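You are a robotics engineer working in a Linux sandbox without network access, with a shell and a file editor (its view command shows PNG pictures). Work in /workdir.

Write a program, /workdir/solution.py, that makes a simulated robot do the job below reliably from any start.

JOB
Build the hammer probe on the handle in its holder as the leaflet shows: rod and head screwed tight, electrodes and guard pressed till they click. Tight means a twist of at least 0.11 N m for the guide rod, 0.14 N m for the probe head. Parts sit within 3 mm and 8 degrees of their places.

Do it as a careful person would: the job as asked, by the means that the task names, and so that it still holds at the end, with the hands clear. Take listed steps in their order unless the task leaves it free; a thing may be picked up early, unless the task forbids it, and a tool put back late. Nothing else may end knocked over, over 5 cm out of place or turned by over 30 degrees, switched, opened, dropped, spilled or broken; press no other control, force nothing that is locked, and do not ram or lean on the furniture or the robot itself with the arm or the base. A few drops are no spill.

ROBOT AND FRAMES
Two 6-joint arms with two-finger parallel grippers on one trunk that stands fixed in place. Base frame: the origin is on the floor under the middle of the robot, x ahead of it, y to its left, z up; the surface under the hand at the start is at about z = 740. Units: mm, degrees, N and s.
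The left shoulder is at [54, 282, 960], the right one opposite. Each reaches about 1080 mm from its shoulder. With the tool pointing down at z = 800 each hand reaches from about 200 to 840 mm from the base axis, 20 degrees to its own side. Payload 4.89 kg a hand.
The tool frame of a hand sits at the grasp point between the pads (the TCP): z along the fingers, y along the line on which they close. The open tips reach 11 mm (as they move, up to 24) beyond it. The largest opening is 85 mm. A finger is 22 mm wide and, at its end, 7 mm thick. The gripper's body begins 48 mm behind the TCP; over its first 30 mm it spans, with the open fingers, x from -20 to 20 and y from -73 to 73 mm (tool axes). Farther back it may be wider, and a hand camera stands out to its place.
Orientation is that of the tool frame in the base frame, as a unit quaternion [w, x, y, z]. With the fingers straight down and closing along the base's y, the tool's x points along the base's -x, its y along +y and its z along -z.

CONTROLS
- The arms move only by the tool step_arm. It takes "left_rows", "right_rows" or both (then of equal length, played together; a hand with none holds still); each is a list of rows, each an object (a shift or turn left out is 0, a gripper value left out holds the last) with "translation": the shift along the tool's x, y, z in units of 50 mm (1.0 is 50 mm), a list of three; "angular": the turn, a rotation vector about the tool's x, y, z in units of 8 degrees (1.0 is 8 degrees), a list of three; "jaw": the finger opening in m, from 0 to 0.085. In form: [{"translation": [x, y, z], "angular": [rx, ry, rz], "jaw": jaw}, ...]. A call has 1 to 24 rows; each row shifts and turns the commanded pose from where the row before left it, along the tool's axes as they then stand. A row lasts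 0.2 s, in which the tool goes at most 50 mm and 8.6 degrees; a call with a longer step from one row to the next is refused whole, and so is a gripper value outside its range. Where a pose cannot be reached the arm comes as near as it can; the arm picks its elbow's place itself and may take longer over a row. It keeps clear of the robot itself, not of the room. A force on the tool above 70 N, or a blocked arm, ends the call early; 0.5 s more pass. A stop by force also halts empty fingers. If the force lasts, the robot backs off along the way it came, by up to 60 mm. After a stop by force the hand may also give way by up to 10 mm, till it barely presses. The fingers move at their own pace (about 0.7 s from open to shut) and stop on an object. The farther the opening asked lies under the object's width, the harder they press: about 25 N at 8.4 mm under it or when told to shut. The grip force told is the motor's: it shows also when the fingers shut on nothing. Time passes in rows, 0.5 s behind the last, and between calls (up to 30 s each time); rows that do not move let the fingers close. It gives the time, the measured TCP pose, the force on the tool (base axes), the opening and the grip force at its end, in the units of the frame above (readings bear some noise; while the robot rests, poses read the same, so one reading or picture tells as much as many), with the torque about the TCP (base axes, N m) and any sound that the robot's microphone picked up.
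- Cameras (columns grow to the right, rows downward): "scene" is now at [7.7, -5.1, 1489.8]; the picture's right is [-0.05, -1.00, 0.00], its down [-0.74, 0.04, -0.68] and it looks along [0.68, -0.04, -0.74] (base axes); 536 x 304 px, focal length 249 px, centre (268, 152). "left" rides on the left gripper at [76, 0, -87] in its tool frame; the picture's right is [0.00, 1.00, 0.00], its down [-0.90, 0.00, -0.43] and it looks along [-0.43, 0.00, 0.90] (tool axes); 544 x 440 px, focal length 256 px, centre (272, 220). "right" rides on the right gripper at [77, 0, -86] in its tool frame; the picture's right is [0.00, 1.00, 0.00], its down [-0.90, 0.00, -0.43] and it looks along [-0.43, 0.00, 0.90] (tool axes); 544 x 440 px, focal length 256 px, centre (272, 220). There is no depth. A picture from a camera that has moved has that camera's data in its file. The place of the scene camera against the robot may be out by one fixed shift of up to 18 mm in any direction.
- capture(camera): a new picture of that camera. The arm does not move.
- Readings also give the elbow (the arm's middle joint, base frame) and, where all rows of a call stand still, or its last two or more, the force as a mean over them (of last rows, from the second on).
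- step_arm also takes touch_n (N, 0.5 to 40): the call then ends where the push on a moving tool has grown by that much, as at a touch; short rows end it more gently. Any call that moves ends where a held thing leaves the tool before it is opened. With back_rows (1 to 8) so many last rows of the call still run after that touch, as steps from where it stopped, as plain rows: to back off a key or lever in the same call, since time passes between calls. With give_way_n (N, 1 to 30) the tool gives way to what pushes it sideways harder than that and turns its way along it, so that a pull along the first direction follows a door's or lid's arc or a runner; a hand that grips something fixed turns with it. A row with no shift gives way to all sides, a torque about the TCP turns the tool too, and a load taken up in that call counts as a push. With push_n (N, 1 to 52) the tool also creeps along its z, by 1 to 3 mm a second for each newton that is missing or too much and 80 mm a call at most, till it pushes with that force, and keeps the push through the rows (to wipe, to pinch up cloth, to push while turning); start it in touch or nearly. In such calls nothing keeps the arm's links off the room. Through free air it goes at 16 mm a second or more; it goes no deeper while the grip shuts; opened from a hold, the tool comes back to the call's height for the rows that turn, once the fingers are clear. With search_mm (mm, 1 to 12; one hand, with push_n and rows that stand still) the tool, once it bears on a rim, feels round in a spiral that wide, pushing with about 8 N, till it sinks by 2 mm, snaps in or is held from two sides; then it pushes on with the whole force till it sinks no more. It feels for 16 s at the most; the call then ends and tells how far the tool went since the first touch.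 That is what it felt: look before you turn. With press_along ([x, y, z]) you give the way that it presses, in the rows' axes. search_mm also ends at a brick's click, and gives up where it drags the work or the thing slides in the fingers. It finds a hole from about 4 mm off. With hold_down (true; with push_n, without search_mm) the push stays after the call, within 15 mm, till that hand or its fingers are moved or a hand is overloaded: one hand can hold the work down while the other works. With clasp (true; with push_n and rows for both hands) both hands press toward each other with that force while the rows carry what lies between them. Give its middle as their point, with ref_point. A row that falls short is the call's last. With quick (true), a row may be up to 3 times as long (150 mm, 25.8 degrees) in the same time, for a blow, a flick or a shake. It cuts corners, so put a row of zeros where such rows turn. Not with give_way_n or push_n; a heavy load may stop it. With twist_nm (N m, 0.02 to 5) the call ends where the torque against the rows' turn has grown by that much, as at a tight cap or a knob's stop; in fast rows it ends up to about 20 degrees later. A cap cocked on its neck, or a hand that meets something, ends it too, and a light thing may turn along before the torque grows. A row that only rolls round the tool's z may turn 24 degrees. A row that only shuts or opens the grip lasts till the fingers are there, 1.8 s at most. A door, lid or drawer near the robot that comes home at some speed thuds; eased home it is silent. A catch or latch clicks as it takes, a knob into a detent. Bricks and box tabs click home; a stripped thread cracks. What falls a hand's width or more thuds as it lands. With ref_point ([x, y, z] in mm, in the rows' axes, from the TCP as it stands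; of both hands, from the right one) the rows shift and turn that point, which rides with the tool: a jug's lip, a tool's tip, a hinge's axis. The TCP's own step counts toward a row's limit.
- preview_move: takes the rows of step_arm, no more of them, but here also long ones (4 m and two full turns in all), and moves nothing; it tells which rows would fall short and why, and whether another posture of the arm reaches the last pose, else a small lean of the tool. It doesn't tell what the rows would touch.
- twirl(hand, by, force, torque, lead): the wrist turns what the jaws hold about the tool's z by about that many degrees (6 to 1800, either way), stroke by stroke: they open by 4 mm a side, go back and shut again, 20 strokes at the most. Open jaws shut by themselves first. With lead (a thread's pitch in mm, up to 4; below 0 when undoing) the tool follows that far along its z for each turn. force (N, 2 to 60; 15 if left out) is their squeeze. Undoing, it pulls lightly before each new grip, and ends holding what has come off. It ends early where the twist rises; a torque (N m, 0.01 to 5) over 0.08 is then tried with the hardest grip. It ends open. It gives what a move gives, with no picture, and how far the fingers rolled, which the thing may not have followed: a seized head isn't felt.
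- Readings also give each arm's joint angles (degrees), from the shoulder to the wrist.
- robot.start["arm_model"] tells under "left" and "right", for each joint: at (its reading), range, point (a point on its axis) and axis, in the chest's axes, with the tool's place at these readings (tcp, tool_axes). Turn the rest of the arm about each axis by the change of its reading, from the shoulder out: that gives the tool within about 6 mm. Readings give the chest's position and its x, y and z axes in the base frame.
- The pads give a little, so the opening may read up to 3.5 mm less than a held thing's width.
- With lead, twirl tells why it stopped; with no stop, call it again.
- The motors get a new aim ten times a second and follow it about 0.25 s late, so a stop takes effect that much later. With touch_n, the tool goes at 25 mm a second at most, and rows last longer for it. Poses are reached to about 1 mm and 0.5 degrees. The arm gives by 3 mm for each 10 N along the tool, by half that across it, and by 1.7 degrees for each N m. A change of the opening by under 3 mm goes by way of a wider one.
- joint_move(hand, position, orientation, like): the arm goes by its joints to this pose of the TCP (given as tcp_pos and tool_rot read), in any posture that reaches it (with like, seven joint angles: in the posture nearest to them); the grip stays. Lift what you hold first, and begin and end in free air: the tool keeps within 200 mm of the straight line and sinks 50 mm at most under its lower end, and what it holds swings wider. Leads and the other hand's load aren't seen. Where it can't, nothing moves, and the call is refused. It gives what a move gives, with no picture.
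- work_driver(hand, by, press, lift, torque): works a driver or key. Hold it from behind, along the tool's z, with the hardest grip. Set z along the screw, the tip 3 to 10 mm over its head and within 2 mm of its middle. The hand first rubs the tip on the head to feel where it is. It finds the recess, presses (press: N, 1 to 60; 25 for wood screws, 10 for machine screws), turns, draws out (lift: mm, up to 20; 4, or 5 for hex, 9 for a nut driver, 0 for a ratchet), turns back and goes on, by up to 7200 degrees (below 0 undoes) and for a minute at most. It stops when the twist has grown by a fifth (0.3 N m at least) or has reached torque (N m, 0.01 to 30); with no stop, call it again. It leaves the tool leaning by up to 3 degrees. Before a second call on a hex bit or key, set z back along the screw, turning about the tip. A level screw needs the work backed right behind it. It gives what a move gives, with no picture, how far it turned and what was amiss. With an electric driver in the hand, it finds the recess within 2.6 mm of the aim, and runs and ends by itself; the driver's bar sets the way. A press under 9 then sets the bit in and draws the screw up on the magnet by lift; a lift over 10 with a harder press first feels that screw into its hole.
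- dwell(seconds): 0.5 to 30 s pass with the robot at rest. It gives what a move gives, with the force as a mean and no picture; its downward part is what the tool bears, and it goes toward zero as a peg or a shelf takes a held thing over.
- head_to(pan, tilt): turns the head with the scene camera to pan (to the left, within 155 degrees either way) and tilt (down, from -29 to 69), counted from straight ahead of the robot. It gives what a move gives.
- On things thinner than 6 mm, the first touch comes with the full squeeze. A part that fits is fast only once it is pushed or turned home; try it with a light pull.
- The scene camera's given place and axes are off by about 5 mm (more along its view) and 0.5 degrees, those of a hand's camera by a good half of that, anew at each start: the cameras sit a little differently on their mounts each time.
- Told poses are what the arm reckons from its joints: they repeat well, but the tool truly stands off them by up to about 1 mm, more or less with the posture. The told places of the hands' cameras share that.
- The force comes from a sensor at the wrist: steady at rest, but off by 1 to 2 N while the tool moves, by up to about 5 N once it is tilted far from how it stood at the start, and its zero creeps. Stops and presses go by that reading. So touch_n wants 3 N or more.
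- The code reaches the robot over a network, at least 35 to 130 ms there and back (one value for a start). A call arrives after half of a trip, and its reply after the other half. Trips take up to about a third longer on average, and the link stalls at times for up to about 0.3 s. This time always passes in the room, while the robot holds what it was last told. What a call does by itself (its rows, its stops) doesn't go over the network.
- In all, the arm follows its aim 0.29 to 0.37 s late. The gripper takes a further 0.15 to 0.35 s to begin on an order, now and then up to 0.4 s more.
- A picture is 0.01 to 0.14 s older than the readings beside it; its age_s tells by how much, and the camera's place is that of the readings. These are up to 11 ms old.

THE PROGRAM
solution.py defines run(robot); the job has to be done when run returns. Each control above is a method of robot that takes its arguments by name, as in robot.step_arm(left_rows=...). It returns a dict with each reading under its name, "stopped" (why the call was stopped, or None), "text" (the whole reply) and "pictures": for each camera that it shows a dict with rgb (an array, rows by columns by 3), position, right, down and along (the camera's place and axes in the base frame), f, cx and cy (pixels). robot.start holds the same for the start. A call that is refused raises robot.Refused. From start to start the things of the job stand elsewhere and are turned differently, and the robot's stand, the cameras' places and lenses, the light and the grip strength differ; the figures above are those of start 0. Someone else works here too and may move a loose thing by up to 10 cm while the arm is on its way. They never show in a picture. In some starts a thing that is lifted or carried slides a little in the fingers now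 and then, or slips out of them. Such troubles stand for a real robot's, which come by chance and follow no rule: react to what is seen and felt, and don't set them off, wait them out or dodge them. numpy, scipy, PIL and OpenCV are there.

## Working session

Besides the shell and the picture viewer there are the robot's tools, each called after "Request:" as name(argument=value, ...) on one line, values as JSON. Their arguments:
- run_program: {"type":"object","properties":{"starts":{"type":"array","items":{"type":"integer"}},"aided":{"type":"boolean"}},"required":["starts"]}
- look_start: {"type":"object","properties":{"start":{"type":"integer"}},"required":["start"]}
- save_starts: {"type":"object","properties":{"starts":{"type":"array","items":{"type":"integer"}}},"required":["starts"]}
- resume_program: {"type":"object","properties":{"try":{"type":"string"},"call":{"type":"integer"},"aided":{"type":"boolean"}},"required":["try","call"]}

Start 0 reads:
t: 0.0
left_tcp_pos: [556.5, 263.0, 1038.1]
left_tool_rot: [0.0, 0.0, 1.0, 0.0]
left_ft_force: [0.0, 0.0, 0.0]
left_ft_torque: [0.0, 0.0, 0.0]
left_finger_gap: 85.2
left_grip_force: 0.0
left_joint angles: [2.6, 3.4, 0.0, 102.0, 105.4, 90.0, 2.6]
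left_elbow: [85.1, 411.9, 1384.1]
right_tcp_pos: [621.5, -259.3, 1069.9]
right_tool_rot: [-0.001, 0.0, 1.0, 0.001]
right_ft_force: [0.0, 0.0, 0.0]
right_ft_torque: [0.0, 0.0, 0.0]
right_finger_gap: 85.2
right_grip_force: 0.0
right_joint angles: [2.7, 11.2, 0.0, 88.4, 99.4, 89.9, 2.7]
right_elbow: [141.7, -409.1, 1376.9]
chest position: [-0.0, -0.0, 960.1]
chest axes: [[1.0, -0.0004, 0.0], [0.0004, 1.0, 0.0], [0.0, 0.0, 1.0]]
head pan, tilt: [-3.1, 47.4]
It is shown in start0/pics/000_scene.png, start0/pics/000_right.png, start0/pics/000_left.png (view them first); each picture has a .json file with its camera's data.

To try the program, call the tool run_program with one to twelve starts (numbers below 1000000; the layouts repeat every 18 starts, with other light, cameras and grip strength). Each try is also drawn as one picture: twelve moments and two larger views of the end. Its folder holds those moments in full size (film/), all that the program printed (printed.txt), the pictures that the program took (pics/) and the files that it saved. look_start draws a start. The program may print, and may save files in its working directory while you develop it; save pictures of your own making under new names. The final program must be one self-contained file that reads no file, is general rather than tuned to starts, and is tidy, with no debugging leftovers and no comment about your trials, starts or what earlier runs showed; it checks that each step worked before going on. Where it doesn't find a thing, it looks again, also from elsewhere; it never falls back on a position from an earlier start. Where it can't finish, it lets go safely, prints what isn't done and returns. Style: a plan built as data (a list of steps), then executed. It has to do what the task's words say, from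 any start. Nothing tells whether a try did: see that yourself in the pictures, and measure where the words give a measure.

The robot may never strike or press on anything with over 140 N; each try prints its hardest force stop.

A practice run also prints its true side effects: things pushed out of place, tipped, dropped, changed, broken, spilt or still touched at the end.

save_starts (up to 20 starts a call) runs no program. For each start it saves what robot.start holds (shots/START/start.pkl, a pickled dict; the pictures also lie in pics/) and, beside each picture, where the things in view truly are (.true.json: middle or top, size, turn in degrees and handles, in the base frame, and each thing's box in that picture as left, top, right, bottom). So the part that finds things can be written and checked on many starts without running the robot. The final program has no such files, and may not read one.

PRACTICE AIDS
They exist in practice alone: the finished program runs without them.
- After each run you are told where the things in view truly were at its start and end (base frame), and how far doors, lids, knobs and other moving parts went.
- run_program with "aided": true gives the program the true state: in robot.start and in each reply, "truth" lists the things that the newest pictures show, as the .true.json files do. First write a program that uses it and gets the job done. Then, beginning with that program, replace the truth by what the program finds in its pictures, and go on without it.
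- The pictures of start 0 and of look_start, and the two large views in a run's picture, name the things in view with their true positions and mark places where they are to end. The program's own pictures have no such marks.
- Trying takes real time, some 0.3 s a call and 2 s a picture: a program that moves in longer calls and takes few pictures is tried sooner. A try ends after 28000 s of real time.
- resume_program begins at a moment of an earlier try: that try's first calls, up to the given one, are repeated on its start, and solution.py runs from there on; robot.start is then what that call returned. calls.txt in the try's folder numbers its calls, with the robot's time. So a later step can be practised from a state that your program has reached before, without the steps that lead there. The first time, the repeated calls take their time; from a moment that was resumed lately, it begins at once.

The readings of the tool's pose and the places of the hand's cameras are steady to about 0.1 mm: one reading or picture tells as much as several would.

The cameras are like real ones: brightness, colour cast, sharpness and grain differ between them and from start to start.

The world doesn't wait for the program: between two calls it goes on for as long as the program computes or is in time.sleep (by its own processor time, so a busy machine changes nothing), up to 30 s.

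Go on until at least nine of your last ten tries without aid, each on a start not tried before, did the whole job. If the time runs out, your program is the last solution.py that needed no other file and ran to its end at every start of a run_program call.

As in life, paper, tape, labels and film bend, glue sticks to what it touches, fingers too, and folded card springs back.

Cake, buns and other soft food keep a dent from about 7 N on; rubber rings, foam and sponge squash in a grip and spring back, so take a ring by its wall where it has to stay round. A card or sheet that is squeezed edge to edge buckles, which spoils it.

```bash
cd /workdir; ls -laR . | head -50; cat start0/pics/*.json; nproc; free -g; python3 -c "import numpy, scipy, cv2, PIL; print(numpy.__version__, scipy.__version__, cv2.__version__, PIL.__version__)"
```

```text
.:
total 16
drwxr-xr-x  4 agent agent 4096 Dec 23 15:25 .
drwxr-xr-x 22 root  root  4096 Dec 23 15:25 ..
drwxr-xr-x  2 agent agent 4096 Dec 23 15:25 pics
drwxr-xr-x  3 agent agent 4096 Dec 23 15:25 start0

./pics:
total 8
drwxr-xr-x 2 agent agent 4096 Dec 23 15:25 .
drwxr-xr-x 4 agent agent 4096 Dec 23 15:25 ..

./start0:
total 12
drwxr-xr-x 3 agent agent 4096 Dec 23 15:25 .
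drwxr-xr-x 4 agent agent 4096 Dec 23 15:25 ..
drwxr-xr-x 2 agent agent 4096 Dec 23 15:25 pics

./start0/pics:
total 968
drwxr-xr-x 2 agent agent   4096 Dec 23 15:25 .
drwxr-xr-x 3 agent agent   4096 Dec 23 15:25 ..
-rw-r--r-- 1 agent agent    191 Jan  1  1970 000_left.json
-rw-r--r-- 1 agent agent 333124 Jan  1  1970 000_left.png
-rw-r--r-- 1 agent agent    189 Jan  1  1970 000_right.json
-rw-r--r-- 1 agent agent 360752 Jan  1  1970 000_right.png
-rw-r--r-- 1 agent agent    192 Jan  1  1970 000_scene.json
-rw-r--r-- 1 agent agent 266480 Jan  1  1970 000_scene.png
{"position": [480.4, 262.9, 1124.9], "right": [0.0, 1.0, -0.0004], "down": [0.9032, 0.0001, 0.4293], "along": [0.4293, -0.0004, -0.9032], "f": 256.1, "cx": 272.0, "cy": 220.0, "age_s": 0.129}{"position": [544.8, -258.2, 1156.8], "right": [-0.0005, 1.0, 0.0009], "down": [0.9037, 0.0, 0.4282], "along": [0.4282, 0.001, -0.9037], "f": 256.1, "cx": 272.0, "cy": 220.0, "age_s": 0.12}{"position": [7.7, -5.1, 1489.8], "right": [-0.0544, -0.9985, 0.0], "down": [-0.7353, 0.04, -0.6766], "along": [0.6756, -0.0368, -0.7364], "f": 248.6, "cx": 268.0, "cy": 152.0, "age_s": 0.119}2
               total        used        free      shared  buff/cache   available
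Mem:               3           0           3           0           0           3
Swap:              0           0           0
2.3.5 1.16.1 4.12.0 12.3.0
```

View /workdir/start0/pics/000_scene.png

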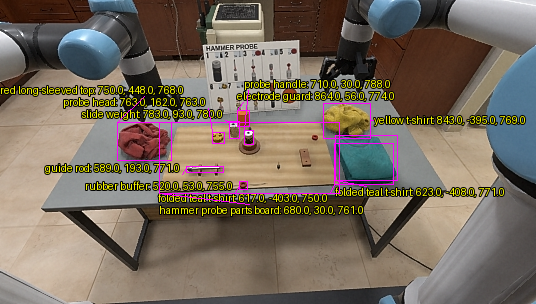

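View /workdir/start0/pics/000_right.png

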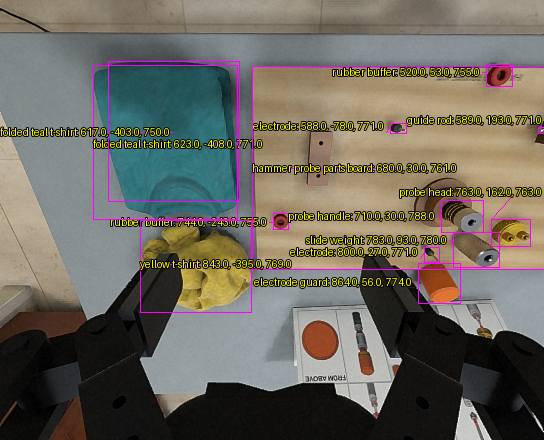

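View /workdir/start0/pics/000_left.png

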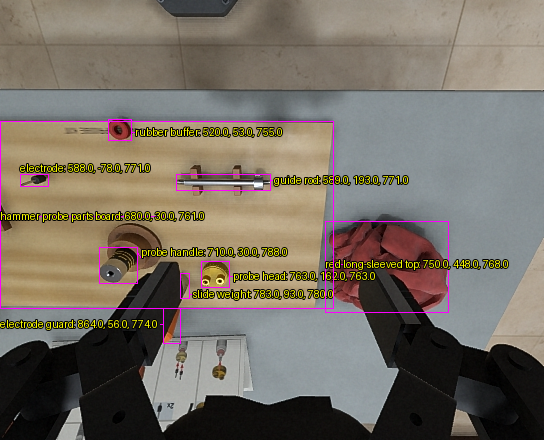

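Request:
save_starts(starts=[0,1,2,3,4,5,6,7,8,9,10,11,12,13,14,15,16,17])

```text
shots/0: start.pkl, pics/000_scene.true.json, pics/000_right.true.json, pics/000_left.true.json
shots/1: start.pkl, pics/000_scene.true.json, pics/000_right.true.json, pics/000_left.true.json
shots/2: start.pkl, pics/000_scene.true.json, pics/000_right.true.json, pics/000_left.true.json
shots/3: start.pkl, pics/000_scene.true.json, pics/000_right.true.json, pics/000_left.true.json
shots/4: start.pkl, pics/000_scene.true.json, pics/000_right.true.json, pics/000_left.true.json
shots/5: start.pkl, pics/000_scene.true.json, pics/000_right.true.json, pics/000_left.true.json
shots/6: start.pkl, pics/000_scene.true.json, pics/000_right.true.json, pics/000_left.true.json
shots/7: start.pkl, pics/000_scene.true.json, pics/000_right.true.json, pics/000_left.true.json
shots/8: start.pkl, pics/000_scene.true.json, pics/000_right.true.json, pics/000_left.true.json
shots/9: start.pkl, pics/000_scene.true.json, pics/000_right.true.json, pics/000_left.true.json
shots/10: start.pkl, pics/000_scene.true.json, pics/000_right.true.json, pics/000_left.true.json
shots/11: start.pkl, pics/000_scene.true.json, pics/000_right.true.json, pics/000_left.true.json
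shots/12: start.pkl, pics/000_scene.true.json, pics/000_right.true.json, pics/000_left.true.json
shots/13: start.pkl, pics/000_scene.true.json, pics/000_right.true.json, pics/000_left.true.json
shots/14: start.pkl, pics/000_scene.true.json, pics/000_right.true.json, pics/000_left.true.json
shots/15: start.pkl, pics/000_scene.true.json, pics/000_right.true.json, pics/000_left.true.json
shots/16: start.pkl, pics/000_scene.true.json, pics/000_right.true.json, pics/000_left.true.json
shots/17: start.pkl, pics/000_scene.true.json, pics/000_right.true.json, pics/000_left.true.json
```

Request:
look_start(start=1)

```text
t: 0.0
left_tcp_pos: [535.9, 165.0, 1026.4]
left_tool_rot: [0.001, 0.0, 1.0, 0.0]
left_ft_force: [0.0, 0.0, 0.0]
left_ft_torque: [0.0, 0.0, 0.0]
left_finger_gap: 85.0
left_grip_force: 0.0
left_joint angles: [13.8, 6.4, 0.0, 100.6, 107.0, 90.0, 13.8]
left_elbow: [104.1, 402.0, 1382.0]
right_tcp_pos: [548.3, -319.6, 1115.4]
right_tool_rot: [0.0, 0.0, 1.0, 0.0]
right_ft_force: [0.0, 0.0, 0.0]
right_ft_torque: [0.0, 0.0, 0.0]
right_finger_gap: 85.0
right_grip_force: 0.0
right_joint angles: [-3.9, -1.5, 0.0, 95.5, 94.0, 90.0, -3.9]
right_elbow: [50.0, -412.1, 1385.2]
chest position: [-0.0, 0.0, 960.1]
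chest axes: [[1.0, -0.0004, 0.0], [0.0004, 1.0, 0.0], [0.0, 0.0, 1.0]]
head pan, tilt: [-2.6, 45.6]
pictures: runs/002_start1/pics/000_scene.png, runs/002_start1/pics/000_right.png, runs/002_start1/pics/000_left.png
```

```bash
cd /workdir; ls shots/0 shots/0/pics; cat shots/0/pics/000_scene.true.json; echo; cat shots/0/pics/000_left.true.json; echo; python3 -c "
import pickle
s=pickle.load(open('shots/0/start.pkl','rb'))
for k,v in s.items():
    if k=='pictures':
        for c,p in v.items(): print(c,{a:(b if a!='rgb' else b.shape) for a,b in p.items()})
    else: print(k,repr(v))
"
```

```text
shots/0:
pics
start.pkl

shots/0/pics:
000_left.json
000_left.png
000_left.true.json
000_right.json
000_right.png
000_right.true.json
000_scene.json
000_scene.png
000_scene.true.json
{"time_s": 0.0, "things": [{"name": "rubber buffer", "centre": [520.0, 53.0, 755.0], "size": [26.0, 26.0, 12.0], "yaw": -22.0, "tilt": 0, "foot_top_z": [749.0, 761.0], "box": [239, 181, 247, 189]}, {"name": "rubber buffer", "centre": [744.0, -243.0, 755.0], "size": [26.0, 26.0, 12.0], "yaw": -27.0, "tilt": 0, "foot_top_z": [749.0, 761.0]}, {"name": "slide weight", "centre": [783.0, 93.0, 780.0], "size": [36.0, 36.0, 62.0], "yaw": 144.0, "tilt": 0, "foot_top_z": [749.0, 811.0], "box": [229, 121, 239, 138]}, {"name": "guide rod", "centre": [589.0, 193.0, 771.0], "size": [22.0, 22.0, 134.0], "yaw": 0.0, "tilt": 90, "foot_top_z": [758.0, 784.0], "box": [186, 166, 223, 172]}, {"name": "probe head", "centre": [763.0, 162.0, 763.0], "size": [46.0, 46.0, 29.0], "yaw": 96.0, "tilt": 0, "foot_top_z": [749.0, 778.0], "box": [212, 132, 224, 143]}, {"name": "electrode", "centre": [800.0, 27.0, 771.0], "size": [12.0, 12.0, 45.0], "yaw": 33.0, "tilt": 0, "foot_top_z": [749.0, 794.0]}, {"name": "electrode", "centre":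 [588.0, -78.0, 771.0], "size": [12.0, 12.0, 45.0], "yaw": 41.0, "tilt": 0, "foot_top_z": [749.0, 794.0]}, {"name": "electrode guard", "centre": [864.0, 56.0, 774.0], "size": [50.0, 50.0, 56.0], "yaw": -30.0, "tilt": 17, "foot_top_z": [737.0, 811.0], "box": [237, 110, 249, 126]}, {"name": "folded teal t-shirt", "centre": [623.0, -408.0, 771.0], "size": [189.0, 229.0, 21.0], "yaw": -89.0, "tilt": 0, "foot_top_z": [761.0, 782.0], "box": [335, 135, 397, 180]}, {"name": "folded teal t-shirt", "centre": [617.0, -403.0, 750.0], "size": [189.0, 229.0, 21.0], "yaw": -91.0, "tilt": 0, "foot_top_z": [740.0, 761.0], "box": [334, 143, 393, 184]}, {"name": "probe handle", "centre": [710.0, 30.0, 788.0], "size": [32.0, 32.0, 78.0], "yaw": -90.0, "tilt": 0, "foot_top_z": [749.0, 827.0], "box": [244, 130, 253, 144]}, {"name": "red long-sleeved top", "centre": [750.0, 448.0, 768.0], "corners": [[802.0, 374.0, 765.0], [828.0, 507.0, 745.0], [725.0, 549.0, 768.0], [665.0, 405.0, 751.0]], "top_z": 832.0, "own_corners": [[763.0, 364.0, 744.0], [719.0, 373.0, 741.0], [677.0, 452.0, 755.0], [748.0, 508.0, 755.0]], "lies_open": 0.15, "neck": [669.0, 469.0, 753.0], "box": [117, 122, 171, 160]}, {"name": "hammer probe parts board", "centre": [680.0, 30.0, 761.0], "size": [634.0, 340.0, 43.0], "yaw": -90.0, "tilt": 0, "foot_top_z": [740.0, 783.0], "box": [159, 122, 339, 193]}, {"name": "yellow t-shirt", "centre": [843.0, -395.0, 769.0], "corners": [[840.0, -504.0, 742.0], [940.0, -430.0, 742.0], [851.0, -297.0, 776.0], [746.0, -401.0, 746.0]], "top_z": 831.0, "own_corners": [[892.0, -415.0, 742.0], [826.0, -410.0, 741.0], [758.0, -416.0, 741.0], [909.0, -357.0, 741.0]], "lies_open": 0.2, "neck": [789.0, -380.0, 762.0], "box": [323, 103, 370, 138]}]}
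{"time_s": 0.0, "things": [{"name": "rubber buffer", "centre": [520.0, 53.0, 755.0], "size": [26.0, 26.0, 12.0], "yaw": -22.0, "tilt": 0, "foot_top_z": [749.0, 761.0], "box": [108, 119, 131, 140]}, {"name": "rubber buffer", "centre": [744.0, -243.0, 755.0], "size": [26.0, 26.0, 12.0], "yaw": -27.0, "tilt": 0, "foot_top_z": [749.0, 761.0]}, {"name": "slide weight", "centre": [783.0, 93.0, 780.0], "size": [36.0, 36.0, 62.0], "yaw": 144.0, "tilt": 0, "foot_top_z": [749.0, 811.0], "box": [180, 273, 189, 298]}, {"name": "guide rod", "centre": [589.0, 193.0, 771.0], "size": [22.0, 22.0, 134.0], "yaw": 0.0, "tilt": 90, "foot_top_z": [758.0, 784.0], "box": [176, 174, 270, 190]}, {"name": "probe head", "centre": [763.0, 162.0, 763.0], "size": [46.0, 46.0, 29.0], "yaw": 96.0, "tilt": 0, "foot_top_z": [749.0, 778.0], "box": [201, 261, 229, 287]}, {"name": "electrode", "centre": [800.0, 27.0, 771.0], "size": [12.0, 12.0, 45.0], "yaw": 33.0, "tilt": 0, "foot_top_z": [749.0, 794.0]}, {"name": "electrode", "centre": [588.0, -78.0, 771.0], "size": [12.0, 12.0, 45.0], "yaw": 41.0, "tilt": 0, "foot_top_z": [749.0, 794.0], "box": [20, 174, 48, 186]}, {"name": "electrode guard", "centre": [864.0, 56.0, 774.0], "size": [50.0, 50.0, 56.0], "yaw": -30.0, "tilt": 17, "foot_top_z": [737.0, 811.0], "box": [163, 308, 180, 343]}, {"name": "folded teal t-shirt", "centre": [623.0, -408.0, 771.0], "size": [189.0, 229.0, 21.0], "yaw": -89.0, "tilt": 0, "foot_top_z": [761.0, 782.0]}, {"name": "folded teal t-shirt", "centre": [617.0, -403.0, 750.0], "size": [189.0, 229.0, 21.0], "yaw": -91.0, "tilt": 0, "foot_top_z": [740.0, 761.0]}, {"name": "probe handle", "centre": [710.0, 30.0, 788.0], "size": [32.0, 32.0, 78.0], "yaw": -90.0, "tilt": 0, "foot_top_z": [749.0, 827.0], "box": [99, 247, 137, 283]}, {"name":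 "red long-sleeved top", "centre": [750.0, 448.0, 768.0], "corners": [[802.0, 374.0, 765.0], [828.0, 507.0, 745.0], [725.0, 549.0, 768.0], [665.0, 405.0, 751.0]], "top_z": 832.0, "own_corners": [[763.0, 364.0, 744.0], [719.0, 373.0, 741.0], [677.0, 452.0, 755.0], [748.0, 508.0, 755.0]], "lies_open": 0.15, "neck": [669.0, 469.0, 753.0], "box": [325, 221, 448, 312]}, {"name": "hammer probe parts board", "centre": [680.0, 30.0, 761.0], "size": [634.0, 340.0, 43.0], "yaw": -90.0, "tilt": 0, "foot_top_z": [740.0, 783.0], "box": [0, 121, 333, 308]}, {"name": "yellow t-shirt", "centre": [843.0, -395.0, 769.0], "corners": [[840.0, -504.0, 742.0], [940.0, -430.0, 742.0], [851.0, -297.0, 776.0], [746.0, -401.0, 746.0]], "top_z": 831.0, "own_corners": [[892.0, -415.0, 742.0], [826.0, -410.0, 741.0], [758.0, -416.0, 741.0], [909.0, -357.0, 741.0]], "lies_open": 0.2, "neck": [789.0, -380.0, 762.0]}]}
stopped None
text 't: 0.0\nleft_tcp_pos: [556.5, 263.0, 1038.1]\nleft_tool_rot: [0.0, 0.0, 1.0, 0.0]\nleft_ft_force: [0.0, 0.0, 0.0]\nleft_ft_torque: [0.0, 0.0, 0.0]\nleft_finger_gap: 85.2\nleft_grip_force: 0.0\nleft_joint angles: [2.6, 3.4, 0.0, 102.0, 105.4, 90.0, 2.6]\nleft_elbow: [85.1, 411.9, 1384.1]\nright_tcp_pos: [621.5, -259.3, 1069.9]\nright_tool_rot: [-0.001, 0.0, 1.0, 0.001]\nright_ft_force: [0.0, 0.0, 0.0]\nright_ft_torque: [0.0, 0.0, 0.0]\nright_finger_gap: 85.2\nright_grip_force: 0.0\nright_joint angles: [2.7, 11.2, 0.0, 88.4, 99.4, 89.9, 2.7]\nright_elbow: [141.7, -409.1, 1376.9]\nchest position: [-0.0, -0.0, 960.1]\nchest axes: [[1.0, -0.0004, 0.0], [0.0004, 1.0, 0.0], [0.0, 0.0, 1.0]]\nhead pan, tilt: [-3.1, 47.4]'
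t 0.0
left_tcp_pos [556.5, 263.0, 1038.1]
left_tool_rot [0.0, 0.0, 1.0, 0.0]
left_ft_force [0.0, 0.0, 0.0]
left_ft_torque [0.0, 0.0, 0.0]
left_finger_gap 85.2
left_grip_force 0.0
left_joint angles [2.6, 3.4, 0.0, 102.0, 105.4, 90.0, 2.6]
left_elbow [85.1, 411.9, 1384.1]
right_tcp_pos [621.5, -259.3, 1069.9]
right_tool_rot [-0.001, 0.0, 1.0, 0.001]
right_ft_force [0.0, 0.0, 0.0]
right_ft_torque [0.0, 0.0, 0.0]
right_finger_gap 85.2
right_grip_force 0.0
right_joint angles [2.7, 11.2, 0.0, 88.4, 99.4, 89.9, 2.7]
right_elbow [141.7, -409.1, 1376.9]
chest position [-0.0, -0.0, 960.1]
chest axes [[1.0, -0.0004, 0.0], [0.0004, 1.0, 0.0], [0.0, 0.0, 1.0]]
head pan, tilt [-3.1, 47.4]
scene {'position': array([   7.7,   -5.1, 1489.8]), 'right': array([-0.0544, -0.9985,  0.    ]), 'down': array([-0.7353,  0.04  , -0.6766]), 'along': array([ 0.6756, -0.0368, -0.7364]), 'f': 248.6, 'cx': 268.0, 'cy': 152.0, 'age_s': 0.119, 'rgb': (304, 536, 3)}
right {'position': array([ 544.8, -258.2, 1156.8]), 'right': array([-5.e-04,  1.e+00,  9.e-04]), 'down': array([0.9037, 0.    , 0.4282]), 'along': array([ 0.4282,  0.001 , -0.9037]), 'f': 256.1, 'cx': 272.0, 'cy': 220.0, 'age_s': 0.12, 'rgb': (440, 544, 3)}
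left {'position': array([ 480.4,  262.9, 1124.9]), 'right': array([ 0.e+00,  1.e+00, -4.e-04]), 'down': array([9.032e-01, 1.000e-04, 4.293e-01]), 'along': array([ 4.293e-01, -4.000e-04, -9.032e-01]), 'f': 256.1, 'cx': 272.0, 'cy': 220.0, 'age_s': 0.129, 'rgb': (440, 544, 3)}
arm_model {'left': {'at': [2.59, 3.39, 0.0, 102.01, 105.41, 89.98, 2.57], 'range': [[-170.0, 170.0], [-95.0, 112.0], [0.0, 0.0], [2.0, 164.0], [-66.0, 273.0], [-170.0, 170.0], [-175.0, 175.0]], 'point': [[60.0, 420.0, 0.0], [53.8, 282.1, 0.0], [53.8, 282.1, 0.0], [84.8, 411.9, 424.3], [462.3, 394.8, 320.2], [456.6, 267.9, 320.2], [556.5, 263.4, 220.2]], 'axis': [[0.0, 0.0, -1.0], [0.0452, 0.999, 0.0], [0.0, 0.0, 0.0], [0.0452, 0.999, 0.0], [-0.0452, -0.999, 0.0], [0.999, -0.0452, 0.0002], [-0.0002, 0.0004, 1.0]], 'slides': [False, False, False, False, False, False, False], 'tcp': [556.5, 263.3, 78.1], 'tool_axes': [[-1.0, 0.0003, -0.0002], [0.0003, 1.0, -0.0004], [0.0002, -0.0004, -1.0]]}, 'right': {'at': [2.72, 11.15, 0.0, 88.36, 99.44, 89.94, 2.68], 'range': [[-170.0, 170.0], [-95.0, 112.0], [0.0, 0.0], [2.0, 164.0], [-66.0, 273.0], [-170.0, 170.0], [-175.0, 175.0]], 'point': [[60.0, -420.0, 0.0], [53.5, -282.2, 0.0], [53.5, -282.2, 0.0], [141.8, -409.1, 417.0], [528.0, -390.8, 352.1], [521.9, -263.9, 352.1], [621.7, -259.1, 252.0]], 'axis': [[0.0, 0.0, 1.0], [-0.0474, 0.9989, 0.0], [0.0, 0.0, 0.0], [-0.0474, 0.9989, 0.0], [0.0474, -0.9989, 0.0], [-0.9989, -0.0474, 0.0013], [-0.0013, 0.0009, -1.0]], 'slides': [False, False, False, False, False, False, False], 'tcp': [621.5, -259.0, 110.0], 'tool_axes': [[-1.0, -0.0007, 0.0013], [-0.0007, 1.0, 0.0009], [-0.0013, 0.0009, -1.0]]}}
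```

```bash
cd /workdir; python3 -c "
from PIL import Image
import numpy as np
W=Image.new('RGB',(536*3,304*6))
for i in range(18):
    im=Image.open(f'shots/{i}/pics/000_scene.png').convert('RGB')
    W.paste(im,((i%3)*536,(i//3)*304))
W.save('pics/all_scene.png')
"
```

```text
(no output)
```

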